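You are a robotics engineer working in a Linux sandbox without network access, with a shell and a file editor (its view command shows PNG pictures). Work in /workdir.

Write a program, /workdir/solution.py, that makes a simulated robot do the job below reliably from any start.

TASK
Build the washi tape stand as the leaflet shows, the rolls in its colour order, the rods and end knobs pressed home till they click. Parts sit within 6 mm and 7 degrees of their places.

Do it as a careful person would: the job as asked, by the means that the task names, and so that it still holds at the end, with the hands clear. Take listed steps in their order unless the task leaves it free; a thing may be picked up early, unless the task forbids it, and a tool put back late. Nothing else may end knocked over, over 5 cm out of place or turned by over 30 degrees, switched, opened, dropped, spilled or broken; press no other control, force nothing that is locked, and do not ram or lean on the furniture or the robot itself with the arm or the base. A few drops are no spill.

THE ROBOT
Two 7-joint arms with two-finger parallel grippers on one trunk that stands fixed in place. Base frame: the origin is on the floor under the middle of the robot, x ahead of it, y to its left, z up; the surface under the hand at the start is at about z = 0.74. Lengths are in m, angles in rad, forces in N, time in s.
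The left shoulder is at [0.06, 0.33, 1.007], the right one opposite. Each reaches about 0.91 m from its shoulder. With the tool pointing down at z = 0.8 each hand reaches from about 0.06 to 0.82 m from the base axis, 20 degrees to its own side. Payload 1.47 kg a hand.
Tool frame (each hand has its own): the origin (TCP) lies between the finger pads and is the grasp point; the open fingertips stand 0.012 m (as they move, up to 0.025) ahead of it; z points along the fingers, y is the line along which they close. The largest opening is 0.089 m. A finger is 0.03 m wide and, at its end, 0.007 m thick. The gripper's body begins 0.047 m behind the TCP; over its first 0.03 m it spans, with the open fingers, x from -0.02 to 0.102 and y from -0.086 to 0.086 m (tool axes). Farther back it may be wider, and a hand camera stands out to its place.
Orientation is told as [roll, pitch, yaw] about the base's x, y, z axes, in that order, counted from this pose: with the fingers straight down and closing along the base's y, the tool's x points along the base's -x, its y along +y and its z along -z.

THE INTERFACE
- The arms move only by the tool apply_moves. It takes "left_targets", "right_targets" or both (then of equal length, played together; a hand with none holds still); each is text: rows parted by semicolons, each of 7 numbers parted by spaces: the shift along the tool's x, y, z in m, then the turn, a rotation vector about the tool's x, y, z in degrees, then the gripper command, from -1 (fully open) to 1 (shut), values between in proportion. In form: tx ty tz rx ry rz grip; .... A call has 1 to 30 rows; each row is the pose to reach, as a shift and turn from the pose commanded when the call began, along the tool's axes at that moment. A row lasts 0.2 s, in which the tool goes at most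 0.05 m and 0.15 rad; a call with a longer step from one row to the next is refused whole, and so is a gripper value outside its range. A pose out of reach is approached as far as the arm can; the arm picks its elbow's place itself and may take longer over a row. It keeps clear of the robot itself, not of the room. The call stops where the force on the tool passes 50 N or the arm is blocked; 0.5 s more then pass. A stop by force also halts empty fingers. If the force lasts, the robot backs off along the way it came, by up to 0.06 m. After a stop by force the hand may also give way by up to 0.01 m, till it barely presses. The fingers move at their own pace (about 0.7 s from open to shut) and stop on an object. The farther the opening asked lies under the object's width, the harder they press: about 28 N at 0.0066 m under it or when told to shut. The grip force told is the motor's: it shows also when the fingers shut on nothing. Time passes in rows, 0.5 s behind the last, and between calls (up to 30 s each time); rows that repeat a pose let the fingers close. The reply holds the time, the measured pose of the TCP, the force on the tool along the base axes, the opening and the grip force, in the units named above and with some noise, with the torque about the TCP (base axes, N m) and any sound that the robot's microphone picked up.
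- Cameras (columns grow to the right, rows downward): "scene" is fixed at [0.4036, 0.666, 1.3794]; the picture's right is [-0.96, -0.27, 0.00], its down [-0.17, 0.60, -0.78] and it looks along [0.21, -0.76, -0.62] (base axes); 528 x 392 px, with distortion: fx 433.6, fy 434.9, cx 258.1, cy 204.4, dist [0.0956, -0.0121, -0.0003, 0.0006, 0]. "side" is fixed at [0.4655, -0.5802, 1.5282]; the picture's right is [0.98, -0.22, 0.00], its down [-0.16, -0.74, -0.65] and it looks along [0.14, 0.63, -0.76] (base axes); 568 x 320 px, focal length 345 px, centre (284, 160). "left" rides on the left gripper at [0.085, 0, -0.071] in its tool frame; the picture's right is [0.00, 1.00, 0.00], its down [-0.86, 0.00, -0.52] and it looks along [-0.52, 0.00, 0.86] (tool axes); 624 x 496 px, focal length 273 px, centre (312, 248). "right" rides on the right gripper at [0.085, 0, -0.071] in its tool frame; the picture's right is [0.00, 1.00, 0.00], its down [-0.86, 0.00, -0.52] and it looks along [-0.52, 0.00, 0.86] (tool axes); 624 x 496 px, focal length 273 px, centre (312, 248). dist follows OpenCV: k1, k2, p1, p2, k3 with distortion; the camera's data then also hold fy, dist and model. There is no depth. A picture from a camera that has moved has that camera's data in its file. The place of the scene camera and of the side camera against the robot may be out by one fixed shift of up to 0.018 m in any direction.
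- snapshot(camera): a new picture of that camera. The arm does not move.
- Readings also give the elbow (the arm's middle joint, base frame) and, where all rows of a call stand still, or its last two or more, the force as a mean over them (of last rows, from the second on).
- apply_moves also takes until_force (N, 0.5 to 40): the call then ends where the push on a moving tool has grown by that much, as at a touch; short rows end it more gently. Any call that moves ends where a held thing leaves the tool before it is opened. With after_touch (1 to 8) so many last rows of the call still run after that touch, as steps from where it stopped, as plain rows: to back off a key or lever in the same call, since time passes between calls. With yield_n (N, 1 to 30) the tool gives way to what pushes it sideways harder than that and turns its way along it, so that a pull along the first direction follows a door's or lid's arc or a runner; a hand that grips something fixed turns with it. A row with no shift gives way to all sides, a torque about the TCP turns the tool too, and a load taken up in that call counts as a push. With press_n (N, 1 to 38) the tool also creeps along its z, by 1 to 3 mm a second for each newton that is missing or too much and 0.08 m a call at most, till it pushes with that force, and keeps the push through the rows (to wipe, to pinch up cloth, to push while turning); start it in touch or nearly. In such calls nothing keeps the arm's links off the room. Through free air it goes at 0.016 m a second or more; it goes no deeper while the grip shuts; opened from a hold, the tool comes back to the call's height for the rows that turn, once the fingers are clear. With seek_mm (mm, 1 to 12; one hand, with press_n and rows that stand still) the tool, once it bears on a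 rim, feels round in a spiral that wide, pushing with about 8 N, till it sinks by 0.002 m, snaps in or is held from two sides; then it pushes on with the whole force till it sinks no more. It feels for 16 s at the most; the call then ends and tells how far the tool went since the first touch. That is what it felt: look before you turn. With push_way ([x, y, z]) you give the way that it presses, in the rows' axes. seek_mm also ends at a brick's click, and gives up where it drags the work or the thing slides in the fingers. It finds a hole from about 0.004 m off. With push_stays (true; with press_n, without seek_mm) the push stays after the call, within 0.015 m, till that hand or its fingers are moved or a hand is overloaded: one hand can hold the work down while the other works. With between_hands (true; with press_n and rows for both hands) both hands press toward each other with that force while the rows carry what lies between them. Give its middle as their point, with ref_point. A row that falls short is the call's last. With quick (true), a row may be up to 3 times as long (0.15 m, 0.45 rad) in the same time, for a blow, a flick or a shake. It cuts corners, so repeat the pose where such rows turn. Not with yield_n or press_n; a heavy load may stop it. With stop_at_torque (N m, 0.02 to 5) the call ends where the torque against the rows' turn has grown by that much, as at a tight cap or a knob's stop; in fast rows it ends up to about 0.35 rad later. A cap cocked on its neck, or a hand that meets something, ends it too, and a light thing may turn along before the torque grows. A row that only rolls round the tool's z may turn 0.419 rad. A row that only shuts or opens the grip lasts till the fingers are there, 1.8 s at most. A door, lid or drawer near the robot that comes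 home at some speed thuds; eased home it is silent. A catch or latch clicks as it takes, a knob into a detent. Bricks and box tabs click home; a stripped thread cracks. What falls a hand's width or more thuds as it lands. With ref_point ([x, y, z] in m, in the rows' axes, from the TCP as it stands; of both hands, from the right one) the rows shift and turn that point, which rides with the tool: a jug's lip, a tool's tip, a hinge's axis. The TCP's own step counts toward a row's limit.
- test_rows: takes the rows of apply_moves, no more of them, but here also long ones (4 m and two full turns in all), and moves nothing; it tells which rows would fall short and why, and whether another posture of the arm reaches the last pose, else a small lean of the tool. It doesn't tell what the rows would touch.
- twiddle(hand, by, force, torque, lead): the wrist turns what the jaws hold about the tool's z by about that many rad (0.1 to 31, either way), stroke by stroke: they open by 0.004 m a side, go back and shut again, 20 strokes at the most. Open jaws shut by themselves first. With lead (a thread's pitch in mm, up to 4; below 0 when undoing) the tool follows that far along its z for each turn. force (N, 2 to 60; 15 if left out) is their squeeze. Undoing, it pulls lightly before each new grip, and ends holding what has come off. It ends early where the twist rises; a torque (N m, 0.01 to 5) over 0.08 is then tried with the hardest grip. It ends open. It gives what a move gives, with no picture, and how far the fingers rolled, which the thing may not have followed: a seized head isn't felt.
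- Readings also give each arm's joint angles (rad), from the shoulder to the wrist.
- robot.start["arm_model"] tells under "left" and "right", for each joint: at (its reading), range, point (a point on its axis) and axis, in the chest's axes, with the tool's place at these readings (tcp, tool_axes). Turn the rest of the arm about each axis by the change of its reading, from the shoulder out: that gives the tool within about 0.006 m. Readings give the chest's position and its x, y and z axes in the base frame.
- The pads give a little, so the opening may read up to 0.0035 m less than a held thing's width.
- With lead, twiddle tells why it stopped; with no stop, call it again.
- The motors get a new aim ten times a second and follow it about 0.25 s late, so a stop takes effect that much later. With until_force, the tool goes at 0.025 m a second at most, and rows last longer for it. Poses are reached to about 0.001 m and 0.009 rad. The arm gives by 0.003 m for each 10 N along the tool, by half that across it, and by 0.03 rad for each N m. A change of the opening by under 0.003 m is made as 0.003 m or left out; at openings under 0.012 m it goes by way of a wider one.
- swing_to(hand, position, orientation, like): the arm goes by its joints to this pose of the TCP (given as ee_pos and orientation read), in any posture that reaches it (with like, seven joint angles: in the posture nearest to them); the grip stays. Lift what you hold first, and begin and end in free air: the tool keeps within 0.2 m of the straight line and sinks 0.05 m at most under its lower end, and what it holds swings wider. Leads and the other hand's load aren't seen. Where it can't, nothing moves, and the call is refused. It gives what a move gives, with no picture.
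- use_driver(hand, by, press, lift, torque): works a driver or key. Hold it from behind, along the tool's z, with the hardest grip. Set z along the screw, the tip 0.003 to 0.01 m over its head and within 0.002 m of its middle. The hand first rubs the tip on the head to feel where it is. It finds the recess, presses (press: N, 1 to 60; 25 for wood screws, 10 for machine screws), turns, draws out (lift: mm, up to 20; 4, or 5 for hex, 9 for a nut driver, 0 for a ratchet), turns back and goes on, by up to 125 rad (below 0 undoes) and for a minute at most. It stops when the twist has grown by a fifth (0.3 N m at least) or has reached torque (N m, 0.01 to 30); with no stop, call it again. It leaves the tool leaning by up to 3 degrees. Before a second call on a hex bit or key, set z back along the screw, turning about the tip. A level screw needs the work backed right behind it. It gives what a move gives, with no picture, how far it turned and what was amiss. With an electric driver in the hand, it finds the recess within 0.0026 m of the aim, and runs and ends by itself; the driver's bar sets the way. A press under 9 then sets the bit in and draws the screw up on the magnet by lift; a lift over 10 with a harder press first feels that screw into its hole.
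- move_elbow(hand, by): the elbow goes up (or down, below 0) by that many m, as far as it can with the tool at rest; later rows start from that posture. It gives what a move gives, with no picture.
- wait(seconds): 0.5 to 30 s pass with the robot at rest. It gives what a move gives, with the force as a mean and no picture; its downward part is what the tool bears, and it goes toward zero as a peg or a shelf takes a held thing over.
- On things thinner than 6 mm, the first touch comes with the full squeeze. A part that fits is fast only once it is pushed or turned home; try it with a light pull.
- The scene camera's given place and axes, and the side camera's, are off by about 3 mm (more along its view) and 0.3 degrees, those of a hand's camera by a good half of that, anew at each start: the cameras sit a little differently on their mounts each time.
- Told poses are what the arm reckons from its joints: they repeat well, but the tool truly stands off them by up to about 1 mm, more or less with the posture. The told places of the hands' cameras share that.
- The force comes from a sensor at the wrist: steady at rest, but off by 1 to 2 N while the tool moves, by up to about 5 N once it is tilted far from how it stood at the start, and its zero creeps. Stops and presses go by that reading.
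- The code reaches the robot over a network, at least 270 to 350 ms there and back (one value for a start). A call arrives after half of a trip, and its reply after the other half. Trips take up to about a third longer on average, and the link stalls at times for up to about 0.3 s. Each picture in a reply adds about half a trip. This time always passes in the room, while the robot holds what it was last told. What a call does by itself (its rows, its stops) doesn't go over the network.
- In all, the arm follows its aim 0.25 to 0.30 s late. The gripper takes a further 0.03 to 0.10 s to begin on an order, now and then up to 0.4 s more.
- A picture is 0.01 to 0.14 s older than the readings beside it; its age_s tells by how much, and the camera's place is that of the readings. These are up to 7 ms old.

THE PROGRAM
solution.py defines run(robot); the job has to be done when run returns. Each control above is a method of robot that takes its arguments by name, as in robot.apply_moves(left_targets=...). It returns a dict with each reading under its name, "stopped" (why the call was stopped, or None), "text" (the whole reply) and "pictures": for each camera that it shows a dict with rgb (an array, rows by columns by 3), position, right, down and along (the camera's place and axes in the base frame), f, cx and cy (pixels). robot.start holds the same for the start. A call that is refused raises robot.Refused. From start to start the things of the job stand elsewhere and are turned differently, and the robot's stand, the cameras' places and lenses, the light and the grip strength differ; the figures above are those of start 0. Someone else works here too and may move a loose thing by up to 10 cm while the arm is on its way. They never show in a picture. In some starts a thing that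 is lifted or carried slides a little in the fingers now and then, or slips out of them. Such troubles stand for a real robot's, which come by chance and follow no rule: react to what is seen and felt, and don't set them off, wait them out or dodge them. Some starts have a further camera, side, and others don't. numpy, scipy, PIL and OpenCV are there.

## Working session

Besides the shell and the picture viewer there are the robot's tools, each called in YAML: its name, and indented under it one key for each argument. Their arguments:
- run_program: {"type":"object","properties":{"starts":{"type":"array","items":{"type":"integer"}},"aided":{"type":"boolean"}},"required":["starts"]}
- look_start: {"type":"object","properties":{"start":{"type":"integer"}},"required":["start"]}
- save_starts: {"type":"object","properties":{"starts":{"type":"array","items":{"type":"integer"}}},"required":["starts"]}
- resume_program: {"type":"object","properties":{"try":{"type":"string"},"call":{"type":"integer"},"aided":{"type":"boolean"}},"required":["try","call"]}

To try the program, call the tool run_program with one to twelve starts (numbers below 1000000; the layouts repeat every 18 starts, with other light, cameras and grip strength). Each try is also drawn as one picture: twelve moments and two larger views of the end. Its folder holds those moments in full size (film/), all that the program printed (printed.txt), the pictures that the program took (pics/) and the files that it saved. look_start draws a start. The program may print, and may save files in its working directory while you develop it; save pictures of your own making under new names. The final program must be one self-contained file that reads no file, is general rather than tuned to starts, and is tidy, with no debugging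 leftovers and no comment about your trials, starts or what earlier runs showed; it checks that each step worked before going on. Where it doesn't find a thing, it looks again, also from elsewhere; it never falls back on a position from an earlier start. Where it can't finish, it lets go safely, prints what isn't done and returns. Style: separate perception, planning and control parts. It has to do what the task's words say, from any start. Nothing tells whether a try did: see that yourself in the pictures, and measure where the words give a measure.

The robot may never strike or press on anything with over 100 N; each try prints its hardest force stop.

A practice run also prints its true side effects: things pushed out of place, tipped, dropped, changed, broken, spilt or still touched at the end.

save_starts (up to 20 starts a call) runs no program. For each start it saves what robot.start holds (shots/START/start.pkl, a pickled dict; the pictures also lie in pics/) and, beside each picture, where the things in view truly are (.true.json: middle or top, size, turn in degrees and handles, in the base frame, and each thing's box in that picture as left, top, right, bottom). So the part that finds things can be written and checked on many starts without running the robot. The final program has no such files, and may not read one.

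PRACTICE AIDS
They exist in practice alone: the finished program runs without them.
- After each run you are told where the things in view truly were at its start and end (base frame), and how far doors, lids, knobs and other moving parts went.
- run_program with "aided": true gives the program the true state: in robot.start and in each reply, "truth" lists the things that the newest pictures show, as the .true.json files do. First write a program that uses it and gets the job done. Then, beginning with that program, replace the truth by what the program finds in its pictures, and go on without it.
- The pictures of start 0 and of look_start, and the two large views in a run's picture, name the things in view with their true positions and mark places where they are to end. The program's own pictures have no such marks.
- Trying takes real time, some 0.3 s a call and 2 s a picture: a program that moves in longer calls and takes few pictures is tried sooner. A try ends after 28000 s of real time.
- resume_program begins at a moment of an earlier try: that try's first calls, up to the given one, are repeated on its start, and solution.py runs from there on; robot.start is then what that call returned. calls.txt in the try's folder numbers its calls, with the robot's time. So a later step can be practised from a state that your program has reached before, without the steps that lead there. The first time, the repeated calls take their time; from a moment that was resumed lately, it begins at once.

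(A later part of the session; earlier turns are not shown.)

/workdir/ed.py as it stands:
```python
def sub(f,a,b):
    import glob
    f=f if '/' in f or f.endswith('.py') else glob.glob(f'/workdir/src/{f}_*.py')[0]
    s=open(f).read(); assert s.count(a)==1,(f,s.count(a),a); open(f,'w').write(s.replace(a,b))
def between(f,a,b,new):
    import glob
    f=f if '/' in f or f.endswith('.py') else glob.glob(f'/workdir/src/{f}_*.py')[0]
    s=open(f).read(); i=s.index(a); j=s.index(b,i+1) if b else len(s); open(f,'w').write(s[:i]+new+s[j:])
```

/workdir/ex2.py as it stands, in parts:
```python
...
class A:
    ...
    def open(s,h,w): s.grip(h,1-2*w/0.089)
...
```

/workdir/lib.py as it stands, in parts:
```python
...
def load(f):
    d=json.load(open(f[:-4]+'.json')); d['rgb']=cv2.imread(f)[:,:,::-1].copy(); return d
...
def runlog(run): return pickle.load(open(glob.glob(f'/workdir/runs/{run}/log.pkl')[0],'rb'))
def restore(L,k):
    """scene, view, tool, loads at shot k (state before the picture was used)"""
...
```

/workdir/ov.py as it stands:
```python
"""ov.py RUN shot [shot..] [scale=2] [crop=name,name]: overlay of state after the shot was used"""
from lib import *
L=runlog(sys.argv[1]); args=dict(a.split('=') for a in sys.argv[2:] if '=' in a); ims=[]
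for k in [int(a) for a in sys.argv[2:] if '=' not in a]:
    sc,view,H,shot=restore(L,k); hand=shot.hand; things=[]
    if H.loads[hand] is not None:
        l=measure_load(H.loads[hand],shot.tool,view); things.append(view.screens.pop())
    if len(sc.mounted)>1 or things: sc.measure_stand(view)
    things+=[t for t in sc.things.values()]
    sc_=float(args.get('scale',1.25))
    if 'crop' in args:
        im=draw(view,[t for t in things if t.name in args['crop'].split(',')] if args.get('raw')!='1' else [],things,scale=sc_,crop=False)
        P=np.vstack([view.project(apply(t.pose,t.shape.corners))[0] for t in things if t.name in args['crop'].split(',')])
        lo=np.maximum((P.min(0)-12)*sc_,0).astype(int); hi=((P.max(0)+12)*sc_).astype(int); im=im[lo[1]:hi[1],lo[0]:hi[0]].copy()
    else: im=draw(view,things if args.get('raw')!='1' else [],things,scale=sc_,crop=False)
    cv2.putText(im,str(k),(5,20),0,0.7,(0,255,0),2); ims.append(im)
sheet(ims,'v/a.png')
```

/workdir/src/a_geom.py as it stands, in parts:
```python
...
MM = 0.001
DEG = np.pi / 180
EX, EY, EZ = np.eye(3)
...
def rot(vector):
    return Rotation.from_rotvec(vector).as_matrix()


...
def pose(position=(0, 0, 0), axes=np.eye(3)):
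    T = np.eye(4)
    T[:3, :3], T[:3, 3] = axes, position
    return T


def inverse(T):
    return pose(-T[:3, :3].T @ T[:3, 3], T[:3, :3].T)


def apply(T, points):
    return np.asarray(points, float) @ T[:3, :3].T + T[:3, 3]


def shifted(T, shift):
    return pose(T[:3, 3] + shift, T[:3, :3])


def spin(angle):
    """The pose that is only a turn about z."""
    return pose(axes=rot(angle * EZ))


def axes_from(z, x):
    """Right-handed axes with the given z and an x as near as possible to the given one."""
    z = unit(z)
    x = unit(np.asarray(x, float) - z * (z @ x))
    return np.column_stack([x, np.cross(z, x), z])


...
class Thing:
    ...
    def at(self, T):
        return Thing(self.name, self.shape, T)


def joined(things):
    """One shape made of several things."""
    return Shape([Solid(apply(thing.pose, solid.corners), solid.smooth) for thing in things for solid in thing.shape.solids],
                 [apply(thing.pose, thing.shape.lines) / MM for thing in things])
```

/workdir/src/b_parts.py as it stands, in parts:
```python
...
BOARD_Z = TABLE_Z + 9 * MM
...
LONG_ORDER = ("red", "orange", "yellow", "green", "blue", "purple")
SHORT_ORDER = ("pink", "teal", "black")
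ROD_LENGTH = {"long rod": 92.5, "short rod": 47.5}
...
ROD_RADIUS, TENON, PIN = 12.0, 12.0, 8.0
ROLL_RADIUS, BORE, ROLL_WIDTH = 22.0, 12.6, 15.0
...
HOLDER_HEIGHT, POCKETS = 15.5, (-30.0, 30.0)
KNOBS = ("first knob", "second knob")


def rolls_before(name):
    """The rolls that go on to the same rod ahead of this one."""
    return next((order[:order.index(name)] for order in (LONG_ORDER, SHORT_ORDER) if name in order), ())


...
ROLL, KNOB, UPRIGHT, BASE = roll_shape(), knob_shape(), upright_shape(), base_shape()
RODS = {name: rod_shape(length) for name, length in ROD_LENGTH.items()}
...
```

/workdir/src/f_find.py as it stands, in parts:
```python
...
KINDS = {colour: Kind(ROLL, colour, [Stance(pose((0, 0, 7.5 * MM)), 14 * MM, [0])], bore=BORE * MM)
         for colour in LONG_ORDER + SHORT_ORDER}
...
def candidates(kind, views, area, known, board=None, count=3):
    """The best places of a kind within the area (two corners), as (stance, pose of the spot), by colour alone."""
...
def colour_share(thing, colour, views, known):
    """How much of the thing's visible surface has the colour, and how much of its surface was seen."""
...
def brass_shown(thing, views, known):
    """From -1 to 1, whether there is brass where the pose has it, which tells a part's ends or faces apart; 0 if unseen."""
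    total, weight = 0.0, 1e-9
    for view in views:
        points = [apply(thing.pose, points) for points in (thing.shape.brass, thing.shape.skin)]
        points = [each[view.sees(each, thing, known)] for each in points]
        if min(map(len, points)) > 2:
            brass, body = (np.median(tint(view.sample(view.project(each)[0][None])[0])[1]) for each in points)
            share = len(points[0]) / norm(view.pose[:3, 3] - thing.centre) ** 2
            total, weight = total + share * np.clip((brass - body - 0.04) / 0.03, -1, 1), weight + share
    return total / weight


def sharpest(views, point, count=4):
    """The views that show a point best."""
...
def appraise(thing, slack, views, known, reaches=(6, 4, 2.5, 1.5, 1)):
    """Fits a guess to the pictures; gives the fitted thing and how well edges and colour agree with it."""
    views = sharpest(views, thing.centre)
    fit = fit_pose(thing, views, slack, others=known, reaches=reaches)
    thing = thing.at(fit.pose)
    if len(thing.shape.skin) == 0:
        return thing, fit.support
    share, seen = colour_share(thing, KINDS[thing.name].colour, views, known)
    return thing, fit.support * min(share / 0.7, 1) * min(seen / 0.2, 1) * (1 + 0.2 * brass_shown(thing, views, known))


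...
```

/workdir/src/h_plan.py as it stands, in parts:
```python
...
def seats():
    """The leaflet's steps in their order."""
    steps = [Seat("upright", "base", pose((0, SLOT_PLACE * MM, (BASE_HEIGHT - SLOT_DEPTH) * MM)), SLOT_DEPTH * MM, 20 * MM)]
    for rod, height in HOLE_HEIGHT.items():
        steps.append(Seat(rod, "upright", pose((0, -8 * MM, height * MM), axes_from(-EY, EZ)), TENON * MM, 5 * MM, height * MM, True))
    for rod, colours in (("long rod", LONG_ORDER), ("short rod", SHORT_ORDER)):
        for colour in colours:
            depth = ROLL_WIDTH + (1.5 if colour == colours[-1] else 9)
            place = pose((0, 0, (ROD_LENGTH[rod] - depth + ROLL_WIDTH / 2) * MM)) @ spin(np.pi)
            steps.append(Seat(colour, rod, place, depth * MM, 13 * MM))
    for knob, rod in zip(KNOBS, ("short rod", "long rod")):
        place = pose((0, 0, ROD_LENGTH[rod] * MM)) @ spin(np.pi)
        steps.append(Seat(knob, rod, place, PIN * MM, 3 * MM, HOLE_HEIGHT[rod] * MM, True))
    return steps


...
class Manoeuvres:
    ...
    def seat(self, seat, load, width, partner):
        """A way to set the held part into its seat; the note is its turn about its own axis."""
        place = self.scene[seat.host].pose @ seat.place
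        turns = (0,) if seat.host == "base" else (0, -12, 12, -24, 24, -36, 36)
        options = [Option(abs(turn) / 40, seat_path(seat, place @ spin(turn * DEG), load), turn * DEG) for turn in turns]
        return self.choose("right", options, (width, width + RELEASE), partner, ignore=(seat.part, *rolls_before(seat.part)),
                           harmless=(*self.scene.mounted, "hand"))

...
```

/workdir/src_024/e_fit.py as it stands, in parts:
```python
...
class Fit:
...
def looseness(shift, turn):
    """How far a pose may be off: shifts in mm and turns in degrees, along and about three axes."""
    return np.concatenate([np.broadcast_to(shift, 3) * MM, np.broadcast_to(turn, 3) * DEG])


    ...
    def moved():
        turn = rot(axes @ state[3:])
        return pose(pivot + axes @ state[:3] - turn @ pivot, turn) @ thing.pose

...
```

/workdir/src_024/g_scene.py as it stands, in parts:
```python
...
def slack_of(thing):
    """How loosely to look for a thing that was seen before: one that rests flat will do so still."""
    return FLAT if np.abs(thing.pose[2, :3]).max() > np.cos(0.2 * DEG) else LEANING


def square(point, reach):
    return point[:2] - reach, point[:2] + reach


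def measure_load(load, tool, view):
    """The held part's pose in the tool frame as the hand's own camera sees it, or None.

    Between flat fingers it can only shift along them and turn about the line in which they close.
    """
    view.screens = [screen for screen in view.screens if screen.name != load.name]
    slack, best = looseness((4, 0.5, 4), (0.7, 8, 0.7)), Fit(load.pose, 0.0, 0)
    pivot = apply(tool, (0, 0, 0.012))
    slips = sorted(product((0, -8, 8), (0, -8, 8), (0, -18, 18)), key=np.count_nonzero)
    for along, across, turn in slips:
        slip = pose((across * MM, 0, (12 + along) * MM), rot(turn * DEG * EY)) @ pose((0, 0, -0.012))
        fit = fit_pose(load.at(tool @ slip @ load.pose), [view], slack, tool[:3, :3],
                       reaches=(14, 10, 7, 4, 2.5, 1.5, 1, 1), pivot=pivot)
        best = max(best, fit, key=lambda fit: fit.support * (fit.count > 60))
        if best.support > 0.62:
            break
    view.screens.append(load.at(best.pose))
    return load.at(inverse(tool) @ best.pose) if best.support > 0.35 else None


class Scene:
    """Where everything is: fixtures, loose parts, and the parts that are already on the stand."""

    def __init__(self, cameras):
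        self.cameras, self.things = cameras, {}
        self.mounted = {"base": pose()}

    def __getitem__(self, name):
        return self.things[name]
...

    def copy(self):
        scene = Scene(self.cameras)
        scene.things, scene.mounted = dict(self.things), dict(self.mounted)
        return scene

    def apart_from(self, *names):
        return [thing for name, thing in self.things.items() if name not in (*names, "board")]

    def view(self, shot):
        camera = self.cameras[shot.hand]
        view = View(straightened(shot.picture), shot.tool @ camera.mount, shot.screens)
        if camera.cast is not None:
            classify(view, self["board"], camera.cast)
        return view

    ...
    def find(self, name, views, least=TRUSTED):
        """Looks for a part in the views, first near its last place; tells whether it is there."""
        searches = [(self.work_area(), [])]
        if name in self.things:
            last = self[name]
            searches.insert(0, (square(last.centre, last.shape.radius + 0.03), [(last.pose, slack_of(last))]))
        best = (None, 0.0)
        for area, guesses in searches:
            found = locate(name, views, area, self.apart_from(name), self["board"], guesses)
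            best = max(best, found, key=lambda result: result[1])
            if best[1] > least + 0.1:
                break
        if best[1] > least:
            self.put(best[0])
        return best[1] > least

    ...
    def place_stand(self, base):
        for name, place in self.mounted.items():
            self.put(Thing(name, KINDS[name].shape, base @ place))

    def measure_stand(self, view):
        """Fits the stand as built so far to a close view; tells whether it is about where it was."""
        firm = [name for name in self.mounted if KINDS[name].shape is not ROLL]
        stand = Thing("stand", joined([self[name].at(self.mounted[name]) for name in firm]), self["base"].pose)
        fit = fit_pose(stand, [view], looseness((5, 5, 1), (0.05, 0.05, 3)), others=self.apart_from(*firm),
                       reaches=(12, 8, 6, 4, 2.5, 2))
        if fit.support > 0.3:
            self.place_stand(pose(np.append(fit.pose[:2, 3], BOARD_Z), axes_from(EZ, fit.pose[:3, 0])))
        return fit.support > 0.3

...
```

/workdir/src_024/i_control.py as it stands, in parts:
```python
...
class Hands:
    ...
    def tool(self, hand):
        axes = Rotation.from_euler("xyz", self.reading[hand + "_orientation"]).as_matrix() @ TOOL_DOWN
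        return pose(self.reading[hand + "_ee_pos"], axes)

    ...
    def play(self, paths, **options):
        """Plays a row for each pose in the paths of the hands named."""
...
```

```bash
cd /workdir && grep -n "short rod\|shot 1[6-9]" runs/024_start5/log.txt | cut -c1-200 | head -30; OMP_NUM_THREADS=1 python3 ov.py 024_start5 16 17 19 crop="short rod" scale=3 raw=1
```

```text
35:  -> find short rod True [0.70] [376.4 86.0 758.9]
47:  -> find short rod True [0.59 0.34] [375.3 84.1 758.8] moved[-1.1 -2.0 -0.1]
140:== MOUNT short rod after call 99
141:fetch short rod 0.125
142:take right short rod
146:   shot 16 right
147:  -> find short rod True [0.66] [380.4 85.9 759.9] moved[6.5 2.5 1.0]
148:  -> take right short rod False cost 2.7 open 38 cpu0.7
149:take right short rod
152:   shot 17 right
153:  -> find short rod True [0.65] [378.4 86.7 760.0] moved[-2.0 0.8 0.1]
157:  -> take right short rod True cost 3.0 open 38 cpu0.4
166:   shot 18 left
170:enter short rod
171:   shot 19 right
172:  -> load short rod tries 1 best 0.71 d[1.1 0.0 -0.0] t[-0.0 -3.7 -0.1]
174:  -> measure_seat short rod upright d[-0.1 -0.7 0.7] t[-0.0 -0.1 0.0] s0.90 n188 cpu0.1
193:push_home short rod
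198:  -> measure_seat short rod upright d[-0.0 -0.6 -0.0] t[-0.1 0.0 0.0] s0.80 n179 cpu0.1
208:push_home short rod
213:  -> measure_seat short rod upright d[-0.1 0.2 0.0] t[-0.0 -0.1 0.0] s0.80 n190 cpu0.1
223:!!  GiveUp('the short rod did not click')
```

View /workdir/v/a.png

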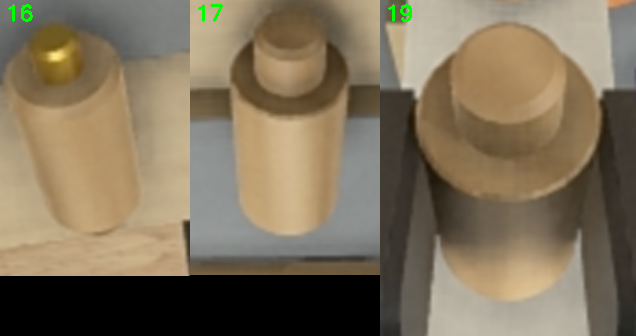

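```bash
cd /workdir && grep -n "seat does not show" -B8 runs/024_start2/log.txt | cut -c1-200 | head -40; grep -n "no clear way" -B12 runs/024_start2/log.txt | cut -c1-260 | head -40;  grep -n "no clear way" -B12 runs/024_start9/log.txt | cut -c1-260 | head -30
```

```text
655-  -> measure_stand stand d[0.2 -2.4 -0.8] t[-0.0 -0.0 0.1] s0.76 n343 cpu0.1
656-   454 913s apply L[550.2 156.4 821.8] e[0.3 -0.2 0.0] o70.4 F[1.1 0.2 0.0]   
657-   455 914s apply L[550.1 156.8 821.8] e[0.2 0.2 0.0] o49.9 F[1.2 0.4 -0.4]   
658-enter second knob
659-   shot 61 right
660-  -> load second knob tries 1 best 0.88 d[0.1 0.0 0.0] t[-0.0 -0.4 -0.0]
661-  -> measure_stand stand d[-0.2 2.0 -1.0] t[0.0 0.0 -0.2] s0.71 n182 cpu0.1
662-  -> measure_seat second knob long rod d[0.2 -0.0 -0.2] t[-0.0 -0.0 -0.0] s0.17 n22 cpu0.1
663:!!  Setback('the seat does not show')
664-== MOUNT second knob after call 457
665-   458 918s swing R[548.3 -5.1 858.6] e[-0.4 0.2 -0.3] o34.1 F[-0.7 -1.2 -0.4] q[0.76 0.44 -0.41 1.97 1.29 0.91 1.06] dq0.01  
666-hold 0.06
667-enter second knob
668-   shot 62 right
669-  -> load second knob tries 1 best 0.91 d[0.1 -0.0 -0.1] t[0.0 -0.3 0.0]
670-  -> measure_stand stand d[-0.0 0.1 -1.0] t[0.0 -0.0 0.1] s0.69 n189 cpu0.1
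671-  -> measure_seat second knob long rod d[0.3 -0.0 -0.2] t[-0.0 0.0 -0.0] s0.17 n25 cpu0.1
672:!!  Setback('the seat does not show')
673-== MOUNT second knob after call 460
674-   461 921s swing R[548.7 -5.0 858.3] e[-0.3 0.0 -0.7] o34.1 F[-0.8 -1.5 -0.4] q[0.76 0.44 -0.41 1.97 1.29 0.91 1.06] dq0.00  
675-hold 0.06
676-enter second knob
677-   shot 63 right
678-  -> load second knob tries 1 best 0.91 d[-0.0 0.0 -0.0] t[-0.0 -0.3 -0.0]
679-  -> measure_stand stand d[0.1 -0.0 -0.8] t[0.0 -0.0 -0.1] s0.68 n193 cpu0.1
680-  -> measure_seat second knob long rod d[0.3 -0.1 -0.2] t[-0.0 0.0 -0.0] s0.23 n25 cpu0.1
681:!!  Setback('the seat does not show')
682-== MOUNT second knob after call 463
683-   464 924s swing R[548.8 -5.0 858.7] e[-0.2 0.0 -0.4] o34.1 F[-0.7 -1.4 -0.3] q[0.76 0.44 -0.41 1.97 1.29 0.91 1.06] dq0.01  
684-hold 0.06
685-enter second knob
686-   shot 64 right
687-  -> load second knob tries 1 best 0.91 d[-0.0 0.0 0.0] t[-0.0 -0.2 -0.0]
688-  -> measure_stand stand d[-0.0 -0.0 -0.8] t[0.0 -0.0 0.0] s0.68 n192 cpu0.1
689-  -> measure_seat second knob long rod d[0.3 -0.0 -0.1] t[-0.0 0.0 -0.0] s0.27 n25 cpu0.1
690:!!  Setback('the seat does not show')
691-== MOUNT second knob after call 466
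692-   467 927s swing R[548.8 -4.8 858.9] e[-0.2 0.2 -0.3] o34.1 F[-0.4 -1.4 0.0] q[0.76 0.44 -0.41 1.96 1.27 0.90 1.07] dq0.00  
693-hold 0.06
694-enter second knob
418-   293 575s swing R[416.9 290.9 827.9] e[-0.9 0.5 0.5] o59.2 F[-0.2 -0.5 -0.1] q[1.72 0.90 -0.74 1.74 0.01 0.07 0.83] dq0.01  
419-   shot 39 right
420-  -> find purple True [0.85] [465.6 318.7 756.5] moved[0.0 0.2 -0.0]
421-   296 581s apply R[461.0 315.5 778.2] e[0.5 -0.2 0.3] o59.2 F[-0.3 -0.3 0.1]   
422-   297 583s apply R[460.8 315.7 778.2] e[0.3 0.0 0.3] o44.3 F[-0.2 -0.5 0.2]   
423-   298 585s apply R[460.1 315.8 838.6] e[-0.4 0.1 0.7] o44.3 F[0.0 -0.6 0.0]   
424-  -> take right purple True cost 3.2 open 58 cpu19.9
425-  -> route right 4 pieces cpu17.1
426-   REFUSED right from [1.555 0.958 -0.649 1.520 0.003 0.161 0.773] to [1.527 0.741 -0.230 1.476 0.310 0.450 0.895] [227.0 391.2 870.3] other [-0.017 0.274 0.080 2.073 0.955 1.011 1.004] every row is in reach
427-!!  Setback('swing_to was refused: it found no way there; nothing moved')
428-== MOUNT purple after call 298
429-  -> route right none cpu16.1
430:!!  Setback('the right arm has no clear way')
431-== MOUNT purple after call 298
432-  -> route right none cpu21.4
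433:!!  Setback('the right arm has no clear way')
434-== MOUNT purple after call 298
435-  -> route right none cpu12.9
436:!!  Setback('the right arm has no clear way')
437-== MOUNT purple after call 298
438-  -> route right none cpu15.5
439:!!  Setback('the right arm has no clear way')
114-   82 162s apply L[451.0 157.2 821.8] e[1.2 8.9 0.0] o50.0 F[-1.7 14.8 1.2] R[451.0 71.4 833.6] e[2.2 -10.2 -1.8] o24.0 F[-1.2 -17.4 2.5]   
115-   83 164s apply L[450.9 157.4 821.7] e[1.5 11.4 -0.2] o50.0 F[-2.1 17.9 1.6] R[451.5 72.7 834.5] e[3.2 -11.4 -1.7] o24.0 F[-1.2 -19.9 3.4]   snap
116-   84 165s apply L[449.1 157.1 822.3] e[-0.3 -0.3 0.4] o50.0 F[-1.0 -1.1 1.8] R[448.7 72.3 835.3] e[0.5 -0.4 -0.9] o24.0 F[3.2 0.7 -3.1]   
117-  -> feed gone 16.1 of 21.0 aside [-2.3 0.0 2.8] calls 10
118-release right
119-   85 167s apply R[447.8 72.8 836.6] e[-0.4 0.1 0.4] o36.0 F[0.1 -0.1 0.1]   
120-   86 169s apply R[447.8 54.4 904.0] e[-0.2 -0.2 0.2] o36.0 F[0.7 -0.1 0.1]   
121-== MOUNT short rod after call 86
122-fetch short rod 0.125
123-take right short rod
124-   87 172s apply R[447.7 54.2 903.9] e[-0.3 -0.4 0.1] o38.8 F[0.6 -0.2 0.1]   
125-  -> route right none cpu11.4
126:!!  Setback('the right arm has no clear way')
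```

```bash
cd /workdir && for s in 0 13 14; do echo == $s; grep -n "met something\|slipped" -B14 runs/024_start$s/log.txt | cut -c1-200 | head -64; done; echo == 5;  grep -n "slipped" -B8 -A10 runs/024_start5/log.txt | cut -c1-200
```

```text
== 0
364-   269 696s swing L[578.4 533.1 989.1] e[0.0 0.7 0.0] o81.2 F[-0.2 -0.9 -0.7] q[-0.20 0.13 -0.14 1.87 -0.11 0.94 -0.49] dq0.00  
365-   270 698s swing L[768.7 247.4 833.1] e[0.3 0.5 -0.2] o81.6 F[-0.4 -1.3 -0.7] q[0.45 0.76 -0.35 1.57 -0.24 0.43 0.59] dq0.00  
366-   shot 52 left
367-  -> find short rod True [0.46 0.31] [804.2 273.9 752.0] moved[5.2 9.3 -6.1]
368-  -> take left short rod False cost 3.5 open 82 cpu1.0
369-relay short rod
370-take left short rod
371-   273 718s apply L[768.8 246.6 832.8] e[0.4 -0.3 -0.5] o81.2 F[-0.3 -1.2 -0.7]   
372-   274 720s swing L[770.9 272.0 828.0] e[0.2 -0.2 0.0] o81.2 F[-0.3 -1.0 -0.8] q[0.23 0.71 -0.16 1.66 0.04 0.25 0.15] dq0.01  
373-   shot 53 left
374-  -> find short rod True [0.78] [804.3 267.0 752.0] moved[0.1 -6.9 -0.0]
375-  -> find orange True [0.60 0.60] [679.2 256.0 756.5] moved[-0.3 -0.1 0.0]
376-   277 726s apply L[803.8 267.1 773.3] e[0.0 0.0 0.0] o81.6 F[-0.1 -1.4 -0.2]  stopped in row 16 (left hand): TOUCH 
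377-   278 728s apply L[769.8 265.0 826.6] e[-1.1 -0.4 -1.4] o81.6 F[-0.2 -1.3 -1.0]   
378:!!  Setback('the fingers met something on their way down')
--
402-   294 778s swing L[553.3 341.1 983.6] e[-0.1 0.3 -0.1] o80.0 F[-0.2 -0.8 -0.4] q[-0.01 0.06 -0.03 1.92 0.04 1.15 1.91] dq0.03  
403-   295 780s swing L[360.8 559.6 1080.0] e[0.8 -0.4 -0.0] o80.0 F[-0.3 -1.1 -0.7] q[-0.68 -0.34 0.03 2.06 0.01 1.42 1.69] dq0.01  
404-take right short rod
405-   296 782s apply R[300.4 -559.9 1079.9] e[-0.2 0.1 0.1] o38.8 F[1.0 0.8 0.4]   
406-   297 786s swing R[526.7 -367.0 993.6] e[-0.2 0.1 0.1] o38.8 F[0.9 0.6 0.5] q[-0.19 -0.02 0.11 1.99 0.00 1.18 -0.86] dq0.13  
407-   298 788s swing R[527.1 -9.4 846.3] e[-0.3 0.2 -0.4] o38.8 F[1.2 0.8 0.5] q[0.57 0.45 0.04 1.79 -0.02 0.90 -2.52] dq0.05  
408-   shot 56 right
409-  -> find short rod True [0.50 0.50] [525.7 -16.8 761.0] moved[-6.0 -7.2 -0.8]
410-   301 795s apply R[521.0 -17.4 776.0] e[-0.5 -0.6 0.1] o38.8 F[1.2 0.7 0.8]   
411-   302 796s apply R[520.9 -17.5 775.9] e[-0.6 -0.7 0.0] o24.0 F[1.2 0.7 0.8]   
412-   303 798s apply R[521.1 -17.6 836.1] e[-0.4 -0.8 0.2] o23.6 F[0.9 0.7 0.3]   
413-  -> take right short rod True cost 3.7 open 38 cpu0.8
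414-   304 803s swing R[613.5 9.7 866.8] e[-0.2 -0.5 -0.3] o23.6 F[1.0 1.0 0.4] q[0.56 0.58 0.02 1.58 -0.16 0.81 -0.10] dq0.00  
415-   305 805s swing R[637.8 15.9 877.5] e[0.0 0.0 0.0] o0.0 F[1.3 0.6 0.7] q[0.51 0.71 0.06 1.31 -0.08 1.02 0.46] dq1.86 stopped (right hand): the held thing left the tool 
416:!!  Dropped('the short rod slipped out of the fingers')
== 13
35-  -> find short rod True [0.81] [451.6 -14.5 761.0]
36-  -> find first knob True [0.74] [345.4 254.5 757.0]
37-  -> find second knob True [0.73] [365.3 336.2 757.0]
38-== MOUNT upright after call 27
39-make_room
40-fetch upright
41-take right upright
42-   28 54s apply R[400.2 -0.7 936.9] e[-0.3 0.3 -0.1] o63.9 F[0.2 -0.1 0.2]   
43-   29 58s swing R[416.0 84.5 898.8] e[-0.3 0.3 -0.1] o63.9 F[0.2 -0.1 0.4] q[0.89 0.45 -0.04 1.61 0.03 1.25 0.03] dq0.00  
44-   30 62s swing R[401.3 168.0 843.9] e[-0.7 0.0 -0.4] o63.9 F[0.2 0.1 0.4] q[1.13 0.77 -0.16 1.28 -0.04 1.32 2.53] dq0.00  
45-   shot 8 right
46-  -> find upright True [0.95] [405.4 111.6 757.0] moved[-0.3 0.6 -0.0]
47-   33 68s apply R[403.6 153.1 788.4] e[0.0 0.0 0.0] o63.9 F[-0.2 -0.5 1.7]  stopped in row 14 (right hand): TOUCH 
48-   34 70s apply R[400.3 168.8 843.6] e[-1.5 0.2 -0.7] o63.9 F[0.3 0.0 0.1]   
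49:!!  Setback('the fingers met something on their way down')
== 14
155-fetch short rod 0.125
156-relay short rod
157-   110 245s apply L[501.4 159.2 822.2] e[0.2 -0.2 0.0] o70.3 F[-0.3 -1.9 -0.2]   
158-   111 247s apply L[500.3 208.8 871.9] e[-0.5 -0.1 0.2] o70.3 F[-0.1 -1.7 -0.3]   
159-   112 249s swing R[536.4 -322.9 1016.4] e[-0.0 -1.1 0.4] o36.0 F[0.4 -0.7 0.5] q[0.11 -0.07 -0.14 1.99 0.12 1.14 2.24] dq0.12  
160-   113 252s swing R[299.5 -559.7 1079.8] e[-0.5 0.3 -0.2] o36.0 F[0.1 -0.1 0.1] q[-0.74 -0.50 -0.02 2.19 -0.01 1.45 2.38] dq0.01  
161-take left short rod
162-   114 253s apply L[500.5 208.6 871.8] e[-0.3 -0.3 0.1] o28.3 F[-0.1 -2.0 -0.4]   
163-   115 256s swing L[593.2 337.1 854.5] e[0.5 -0.4 0.2] o28.3 F[0.1 0.3 0.7] q[0.17 0.34 -0.12 1.96 -0.23 0.85 -0.91] dq0.01  
164-   116 258s swing L[602.6 221.2 835.8] e[0.1 0.2 -0.5] o28.3 F[0.1 0.3 0.9] q[0.30 0.44 0.02 1.88 -0.48 0.88 -1.28] dq0.03  
165-   shot 16 left
166-  -> find short rod True [0.71] [610.4 247.7 752.0] moved[-1.5 0.2 -0.0]
167-   119 264s apply L[609.2 241.5 776.4] e[0.0 0.0 0.0] o28.8 F[-0.2 0.6 1.5]  stopped in row 15 (left hand): TOUCH 
168-   120 266s apply L[600.1 221.4 836.1] e[-0.8 0.2 -0.2] o28.3 F[-0.1 0.3 0.8]   
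169:!!  Setback('the fingers met something on their way down')
== 5
43-   29 60s swing R[500.9 -18.1 888.9] e[-0.0 -0.4 0.2] o63.9 F[0.0 0.1 0.4] q[0.46 0.36 0.16 1.79 -0.01 1.06 -0.26] dq0.01  
44-   30 63s swing R[498.0 6.4 843.7] e[0.3 -0.1 0.1] o63.9 F[0.0 0.0 0.1] q[0.69 0.41 -0.04 1.86 0.02 0.87 2.04] dq0.04  
45-   shot 8 right
46-  -> find upright True [0.97] [496.6 13.9 757.0] moved[0.2 -0.1 -0.0]
47-  -> find short rod True [0.59 0.34] [375.3 84.1 758.8] moved[-1.1 -2.0 -0.1]
48-   33 71s apply R[498.0 6.6 773.6] e[0.1 0.2 0.0] o63.9 F[0.3 -0.1 0.1]   
49-   34 72s apply R[497.6 7.0 773.6] e[-0.3 0.6 0.0] o50.1 F[0.3 -0.1 0.1]   
50-   35 74s apply R[497.7 6.2 829.2] e[0.0 0.0 0.0] o0.9 F[-0.1 0.1 -0.1]  stopped in row 6 (right hand): the held thing left the tool 
51:!!  Dropped('the upright slipped out of the fingers')
52-search upright
53-   36 78s swing R[481.8 12.7 885.4] e[-0.1 0.5 0.4] o0.0 F[0.0 0.3 0.2] q[0.64 0.37 0.03 1.79 0.04 1.05 -0.23] dq0.02  
54-   37 82s swing R[458.3 14.4 944.5] e[0.4 0.0 -0.1] o0.0 F[-0.1 0.4 0.2] q[0.60 0.30 0.08 1.70 0.08 1.26 -2.49] dq0.05  
55-   shot 9 right
56-  -> find upright True [0.90] [496.7 14.0 757.0]
57-== MOUNT upright after call 39
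58-make_room
59-fetch upright
60-take right upright
61-   40 90s apply R[458.3 14.5 944.6] e[0.4 0.1 0.0] o64.5 F[-0.1 0.4 0.1]   
```

```bash
cd /workdir && OMP_NUM_THREADS=1 python3 ov.py 024_start2 58 61 crop="long rod,short rod,purple,black" scale=5; cp v/a.png v/b.png;  OMP_NUM_THREADS=1 python3 ov.py 024_start2 58 61 crop="long rod,short rod,purple,black" scale=5 raw=1; python3 -c "
import cv2,numpy as np
a=cv2.imread('v/a.png');b=cv2.imread('v/b.png');cv2.imwrite('v/a.png',np.hstack([a,b]))"; grep -h "measure_seat.*knob" runs/024_start{2,7,17}/log.txt; grep -h -A30 "enter.*knob" runs/024_start{2,7,17}/log.txt | grep feed
```

```text
  -> measure_seat first knob short rod d[0.4 -0.1 -0.6] t[-0.0 -0.0 -0.0] s0.43 n24 cpu0.1
  -> measure_seat second knob long rod d[0.2 -0.0 -0.2] t[-0.0 -0.0 -0.0] s0.17 n22 cpu0.1
  -> measure_seat second knob long rod d[0.3 -0.0 -0.2] t[-0.0 0.0 -0.0] s0.17 n25 cpu0.1
  -> measure_seat second knob long rod d[0.3 -0.1 -0.2] t[-0.0 0.0 -0.0] s0.23 n25 cpu0.1
  -> measure_seat second knob long rod d[0.3 -0.0 -0.1] t[-0.0 0.0 -0.0] s0.27 n25 cpu0.1
  -> measure_seat second knob long rod d[0.1 -0.1 -0.2] t[-0.0 0.0 -0.0] s0.25 n22 cpu0.1
  -> measure_seat second knob long rod d[0.2 -0.2 -0.9] t[-0.0 0.0 -0.0] s0.34 n23 cpu0.1
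  -> measure_seat first knob short rod d[-0.2 -0.2 -0.7] t[-0.0 0.0 0.0] s0.62 n22 cpu0.1
  -> measure_seat second knob long rod d[0.1 -0.3 -1.2] t[-0.0 -0.0 -0.0] s0.55 n23 cpu0.1
  -> measure_seat first knob short rod d[0.7 -0.1 -0.7] t[-0.0 0.0 -0.0] s0.77 n24 cpu0.1
  -> measure_seat second knob long rod d[0.2 -0.1 -0.3] t[-0.0 -0.0 -0.0] s0.22 n22 cpu0.1
  -> measure_seat second knob long rod d[0.1 -0.1 -0.4] t[-0.0 0.0 -0.0] s0.29 n23 cpu0.1
  -> measure_seat second knob long rod d[0.1 -0.1 -0.5] t[-0.0 -0.0 -0.0] s0.31 n23 cpu0.1
  -> feed gone 15.4 of 17.0 aside [-2.9 0.0 1.8] calls 11
  -> feed gone 15.5 of 17.0 aside [-2.2 0.0 0.5] calls 11
  -> feed gone 11.7 of 17.0 aside [-2.0 -0.0 0.6] calls 10
  -> feed gone 13.3 of 17.0 aside [-1.1 -0.0 1.0] calls 10
  -> feed gone 17.5 of 17.0 aside [-4.7 0.0 1.9] calls 12
  -> feed gone 13.5 of 17.0 aside [-2.3 0.0 0.1] calls 11
```

View /workdir/v/a.png

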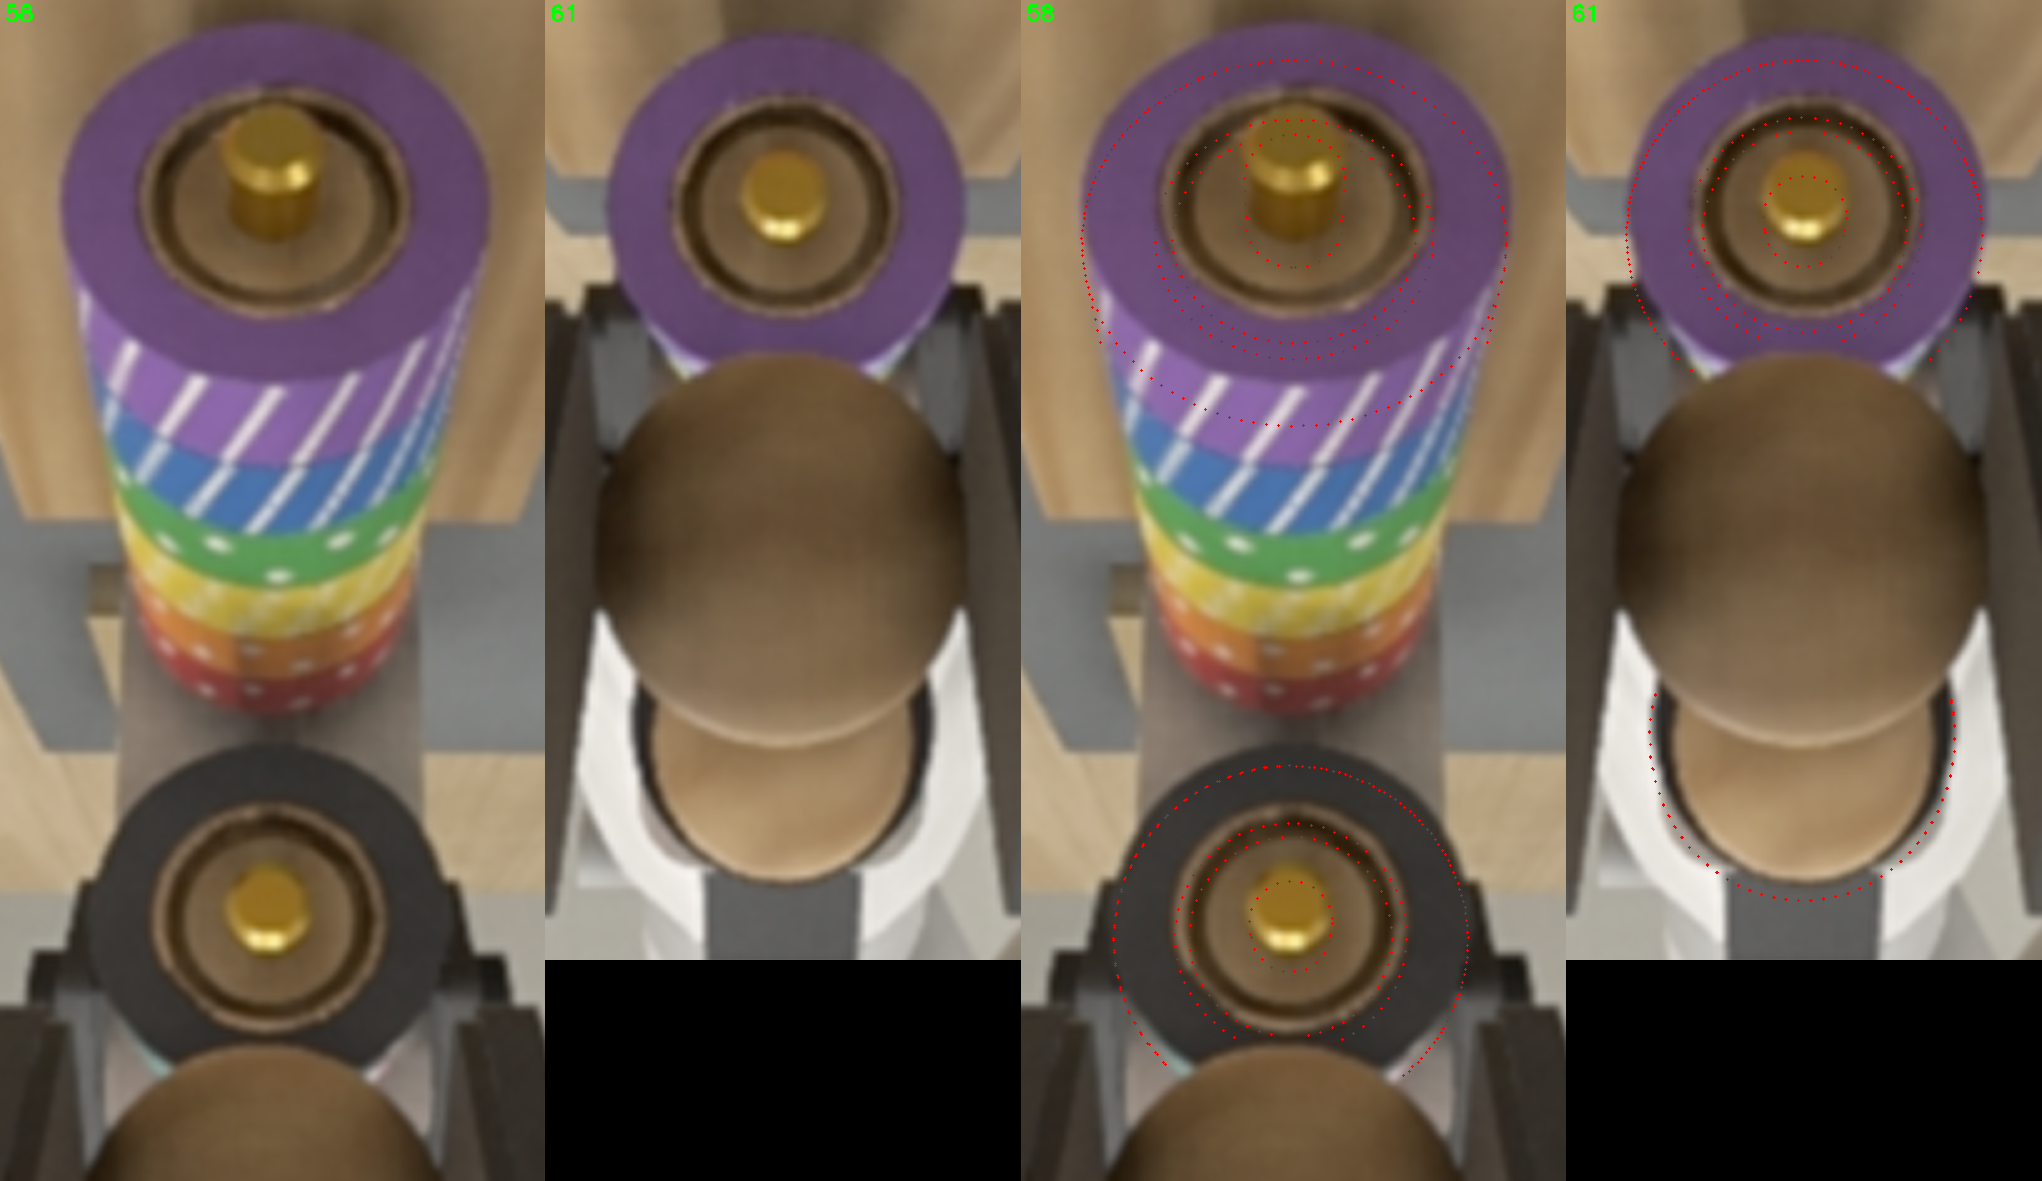

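```bash
cd /workdir && cat > e3.py <<'E'
from ed import *
sub('f','(brass - body - 0.04) / 0.03','(brass - body - 0.05) / 0.025')
sub('f','(1 + 0.2 * brass_shown','(1 + 0.25 * brass_shown')
sub('b','''KNOBS = ("first knob", "second knob")
''','''KNOBS = ("first knob", "second knob")
ROLLS_ON = {"long rod": LONG_ORDER, "short rod": SHORT_ORDER}
''')
sub('b','''for order in (LONG_ORDER, SHORT_ORDER) if name in order), ())
''','''for order in ROLLS_ON.values() if name in order), ())


def turned_round(rod):
    """A rod in the same place, end for end."""
    return rod.at(rod.pose @ pose(ROD_LENGTH[rod.name] * MM * EZ, rot(np.pi * EX)))
''')
sub('h','''    for rod, colours in (("long rod", LONG_ORDER), ("short rod", SHORT_ORDER)):''','''    for rod, colours in ROLLS_ON.items():''')
between('g','def measure_load','class Scene','''def slips(load):
    """Ways in which a held part may sit otherwise than thought, the likeliest first.

    Between flat fingers it can only shift along them and turn about the line in which they close.
    """
    for along, across, turn in sorted(product((0, -8, 8), (0, -8, 8), (0, -18, 18)), key=np.count_nonzero):
        yield pose((across * MM, 0, (12 + along) * MM), rot(turn * DEG * EY)) @ pose((0, 0, -0.012)) @ load.pose
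    if load.shape not in (ROLL, KNOB):
        for along, turn in product((-16, 16, -28, 28, -40, 40, 0), (0, -18, 18, -36, 36)):
            yield pose(axes=rot(turn * DEG * EY)) @ load.pose @ pose(along * MM * EZ)


def measure_load(load, tool, view):
    """The held part with its pose in the tool frame as the hand's own camera sees it, or None."""
    view.screens = [screen for screen in view.screens if screen.name != load.name]
    if load.name in RODS and brass_shown(load.at(tool @ load.pose), [view], []) < -0.5:
        guesses = [load, turned_round(load)]
    else:
        guesses = [load]
    best, most = load.at(tool @ load.pose), 0.0
    for poses in zip(*map(slips, guesses)):
        for T in poses:
            fit = fit_pose(load.at(tool @ T), [view], looseness((4, 0.5, 4), (0.7, 8, 0.7)), tool[:3, :3],
                           reaches=(14, 10, 7, 4, 2.5, 1.5, 1, 1), pivot=apply(tool, (0, 0, 0.012)))
            merit = fit.support * (fit.count > 60) * (1 + 0.25 * min(brass_shown(load.at(fit.pose), [view], []), 0))
            if merit > most:
                best, most = load.at(fit.pose), merit
        if most > 0.62:
            break
    view.screens.append(best)
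    return load.at(inverse(tool) @ best.pose) if most > 0.35 else None


''')
sub('g','''        self.cameras, self.things = cameras, {}
''','''        self.cameras, self.things, self.lost = cameras, {}, {}
''')
sub('g','''    def copy(self):''','''    def lose(self, name, place=None):
        """Forgets where a part is, all but the place where it was last."""
        self.lost[name] = self[name].centre if place is None else place
        self.things.pop(name, None)
        self.mounted.pop(name, None)

    def copy(self):''')
sub('g','''            searches.insert(0, (square(last.centre, last.shape.radius + 0.03), [(last.pose, slack_of(last))]))
''','''            guesses = [(thing.pose, slack_of(last)) for thing in ([last, turned_round(last)] if name in RODS else [last])]
            searches.insert(0, (square(last.centre, last.shape.radius + 0.03), guesses))
''')
between('g','    def measure_stand',None,'''    def merged(self, names, frame):
        """The named things as one, in the frame of one of them."""
        back = inverse(self[frame].pose)
        return Thing(frame, joined([self[name].at(back @ self[name].pose) for name in names]), self[frame].pose)

    def measure_stand(self, *views, guesses=()):
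        """Fits the stand as built so far to the views, from where it was and from other guesses; tells whether it shows."""
        firm = [name for name in self.mounted if KINDS[name].shape is not ROLL]
        stand = self.merged(firm, "base")
        fits = [fit_pose(stand.at(T), views, looseness((5, 5, 1), (0.05, 0.05, 3)), others=self.apart_from(*firm),
                         reaches=(12, 8, 6, 4, 2.5, 2)) for T in (stand.pose, *guesses)]
        fit = max(fits, key=lambda fit: fit.support)
        if fit.support > 0.3:
            self.place_stand(pose(np.append(fit.pose[:2, 3], BOARD_Z), axes_from(EZ, fit.pose[:3, 0])))
        return fit.support > 0.3

    def find_stand(self, views):
        """Looks for the stand in views from above, in case it was moved."""
        last = self["base"].pose
        spots = candidates(KINDS["base"], views, square(last[:3, 3], 0.22), self.apart_from(*self.mounted), self["board"])
        guesses = [spot @ spin(np.pi * (spot[:3, 1] @ last[:3, 1] < 0)) for _, spot in spots]
        return self.measure_stand(*sharpest(views, self["base"].centre), guesses=guesses)

    def measure_seat(self, seat, view):
        """The pose that the part is to have in its seat, from a close view of the seat's mouth; or None."""
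        if not self.measure_stand(view):
            return None
        # Of a rod that is full little shows, but its last roll hangs on it with small play.
        rim = ROLLS_ON[seat.host][-1:] if seat.part in KNOBS else ()
        host = self.merged((seat.host, *rim), seat.host)
        mouth = apply(host.pose @ seat.place, (0, 0, seat.nose + seat.depth))
        fit = fit_pose(host, [view], looseness(2, 0.5), others=self.apart_from(seat.host, *rim),
                       reaches=(7, 5, 4, 2.5, 1.5, 1, 1), pivot=mouth)
        return shifted(fit.pose @ seat.place, len(rim) * (BORE - ROD_RADIUS) * MM * EZ) if fit.support > 0.3 else None

    def shows_mounted(self, seat, view):
        """Whether the view shows the part in its seat, if perhaps not yet home."""
        self.measure_stand(view)
        part, others = self[seat.part], self.apart_from(seat.part)
        if part.shape is ROLL:
            return colour_share(part, part.name, [view], others)[0] > 0.4
        outs = (0, 0.5, 1) if seat.snaps else (0,)
        fits = [fit_pose(part.at(part.pose @ pose(out * seat.depth * EZ)), [view], looseness(2, 2), others=others,
                         reaches=(10, 7, 4, 2.5, 1.5, 1)) for out in outs]
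        return max(fit.support for fit in fits) > 0.4


''')
E
python3 e3.py && cat > t15.py <<'E'
from lib import *
import re
S={s.part:s for s in seats()}
_f=fit_pose; F=[]
def fit_pose(t,*a,**k):
    r=_f(t,*a,**k); F.append((t,r)); return r
for r in sys.argv[1:]:
    L=runlog(r); lines=open(f'runs/{r}/log.txt').read().split('\n'); shot=None; out=[]
    for l in lines:
        m=re.match(r'\s+shot (\d+)',l)
        if m: shot=int(m[1])
        m=re.match(r'\s+-> measure_seat (.*?) (base|upright|long rod|short rod) d\[(.*?)\].* s([\d.]+)',l)
        if m:
            sc,v,H,sh=restore(L,shot)
            if H.loads['right'] is not None: measure_load(H.loads['right'],sh.tool,v)
            g=sc.measure_seat(S[m[1]],v); t,f=F[-1]; d=(apply(f.pose,t.shape.centre)-t.centre)/MM-np.array(m[3].split(),float)
            out.append('%s %.2f>%.2f%s'%(m[1][:3],float(m[4]),f.support,'' if np.abs(d).max()<0.4 else str(d.round(1))))
        m=re.match(r'\s+-> shows_mounted (.*?) (True|False)',l)
        if m:
            sc,v,H,sh=restore(L,shot); ok=sc.shows_mounted(S[m[1]],v)
            out.append('<%.2f>'%(F[-1][1].support if m[1]=='upright' else colour_share(sc[m[1]],m[1],[v],sc.apart_from(m[1]))[0]))
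    print(r,' '.join(out),flush=True)
E
export OMP_NUM_THREADS=1; python3 t15.py 024_start{2,7,17,3} > o1.txt & python3 t15.py 024_start{1,8,10,14,5} > o2.txt; wait; cat o1.txt o2.txt
```

```text
Traceback (most recent call last):
  File "/workdir/t15.py", line 16, in <module>
    g=sc.measure_seat(S[m[1]],v); t,f=F[-1]; d=(apply(f.pose,t.shape.centre)-t.centre)/MM-np.array(m[3].split(),float)
                                      ~^^^^
IndexError: list index out of range
Traceback (most recent call last):
  File "/workdir/t15.py", line 16, in <module>
    g=sc.measure_seat(S[m[1]],v); t,f=F[-1]; d=(apply(f.pose,t.shape.centre)-t.centre)/MM-np.array(m[3].split(),float)
                                      ~^^^^
IndexError: list index out of range
```

```bash
cd /workdir && sed -i 's/^_f=fit_pose; F=\[\]/import lib\n_f=fit_pose; F=[]/; s/^for r in sys.argv\[1:\]:/lib.fit_pose=fit_pose\nfor r in sys.argv[1:]:/' t15.py; export OMP_NUM_THREADS=1; python3 t15.py 024_start{2,7,17,3} > o1.txt & python3 t15.py 024_start{1,8,10,14,5} > o2.txt; wait; cat o1.txt o2.txt
```

```text
024_start2 upr 0.98>0.97 upr 0.97>0.97 <0.78> lon 0.83>0.83 sho 0.78>0.79[ 0.  -0.4  0.2] sho 0.92>0.92 red 0.88>0.90 <1.00> ora 0.78>0.79 <0.94> yel 0.81>0.81 yel 0.89>0.93[ 0.  -0.9  0.2] <0.98> gre 0.73>0.73 <0.91> blu 0.77>0.81[-0.  -0.4  0. ] <0.94> pur 0.80>0.81[ 0.  -0.4  0.1] <0.98> pin 0.84>0.84 <0.91> tea 0.85>0.86 <0.99> bla 0.76>0.76 <0.97> fir 0.43>0.85[-0.4 -2.  -1.6] sec 0.17>0.83[-0.5 -2.7 -2.4] sec 0.17>0.82[-0.6 -2.3 -2.5] sec 0.23>0.82[-0.6 -2.4 -2.3] sec 0.27>0.82[-0.6 -2.5 -2.4] sec 0.25>0.82[-0.4 -2.  -2.4] sec 0.34>0.82[-0.5 -1.9 -1.7]
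024_start7 upr 0.93>0.93 <0.92> lon 0.97>0.97 sho 0.86>0.86 red 0.84>0.84 <1.00> ora 0.64>0.67 <0.96> yel 0.80>0.80 yel 0.81>0.89[-0.  -1.2  0.2] yel 0.51>0.64[-0.1 -1.9 -0.2] <0.99> gre 0.85>0.85 <0.99> blu 0.75>0.77[-0.  -0.4  0.2] <0.99> pur 0.75>0.76 <1.00> pin 0.82>0.82 <0.93> tea 0.82>0.63[ 0.1 -0.  -1.3] <0.99> bla 0.68>0.68 <0.98> fir 0.62>0.85[-0.2 -1.2 -1.1] sec 0.55>0.82[-0.2 -0.  -0.9]
024_start17 upr 0.98>0.99 <0.93> lon 0.93>0.93[-0.1 -0.2 -0.9] sho 0.86>0.87 red 0.81>0.81 <1.00> ora 0.84>0.85 <0.94> yel 0.83>0.85[-0.  -0.5  0.1] <0.99> gre 0.81>0.56[ 0.2 -0.2 -1.5] <1.00> blu 0.79>0.79[ 0.  -0.5  0.1] <0.99> pur 0.77>0.76 <1.00> pin 0.85>0.85 <0.87> tea 0.83>0.83 <0.99> bla 0.77>0.78 <0.98> fir 0.77>0.86[-0.5 -0.2 -1.1] sec 0.22>0.81[ 0.1 -2.4 -2.2] sec 0.29>0.81[ 0.2 -2.4 -2.3] sec 0.31>0.82[ 0.1 -2.4 -2.1]
024_start3 upr 0.99>0.99 <0.90> lon 0.98>0.98 sho 0.82>0.85 red 0.83>0.83 <1.00> ora 0.82>0.85[ 0.1 -0.5  0.2] ora 0.85>0.90[ 0.1 -0.9  0.2] <0.96> yel 0.48>0.49[ 0.7  0.1 -0.1] <0.87>
024_start1 upr 0.98>0.98 <0.86> lon 0.98>0.98 sho 0.76>0.77 red 0.81>0.81 <1.00>
024_start8 upr 0.98>0.98 <0.75> lon 0.90>0.90 sho 0.86>0.88 sho 0.93>0.94 red 0.43>0.44 <1.00> ora 0.84>0.84 <0.94> yel 0.85>0.86 <0.99> gre 0.85>0.70[-0.1 -0.2 -0.5] <1.00> blu 0.86>0.86 <0.99>
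024_start10 upr 0.94>0.94 <0.72> lon 0.98>0.98 sho 0.82>0.81 sho 0.90>0.91 sho 0.92>0.92 red 0.41>0.90[-0.3  0.2  2. ] <1.00> ora 0.71>0.73 ora 0.85>0.88[ 0.  -0.6  0. ] ora 0.48>0.53[ 0.4 -0.7  1.5] ora 0.64>0.86[-0.2 -2.3  0.4] <0.97>
024_start14 upr 0.98>0.98 <0.70> lon 0.98>0.98 sho 0.92>0.94 red 0.79>0.79 <1.00>
024_start5 upr 0.98>0.98 <0.92> lon 0.89>0.89 sho 0.90>0.82 sho 0.80>0.81 sho 0.80>0.80
```

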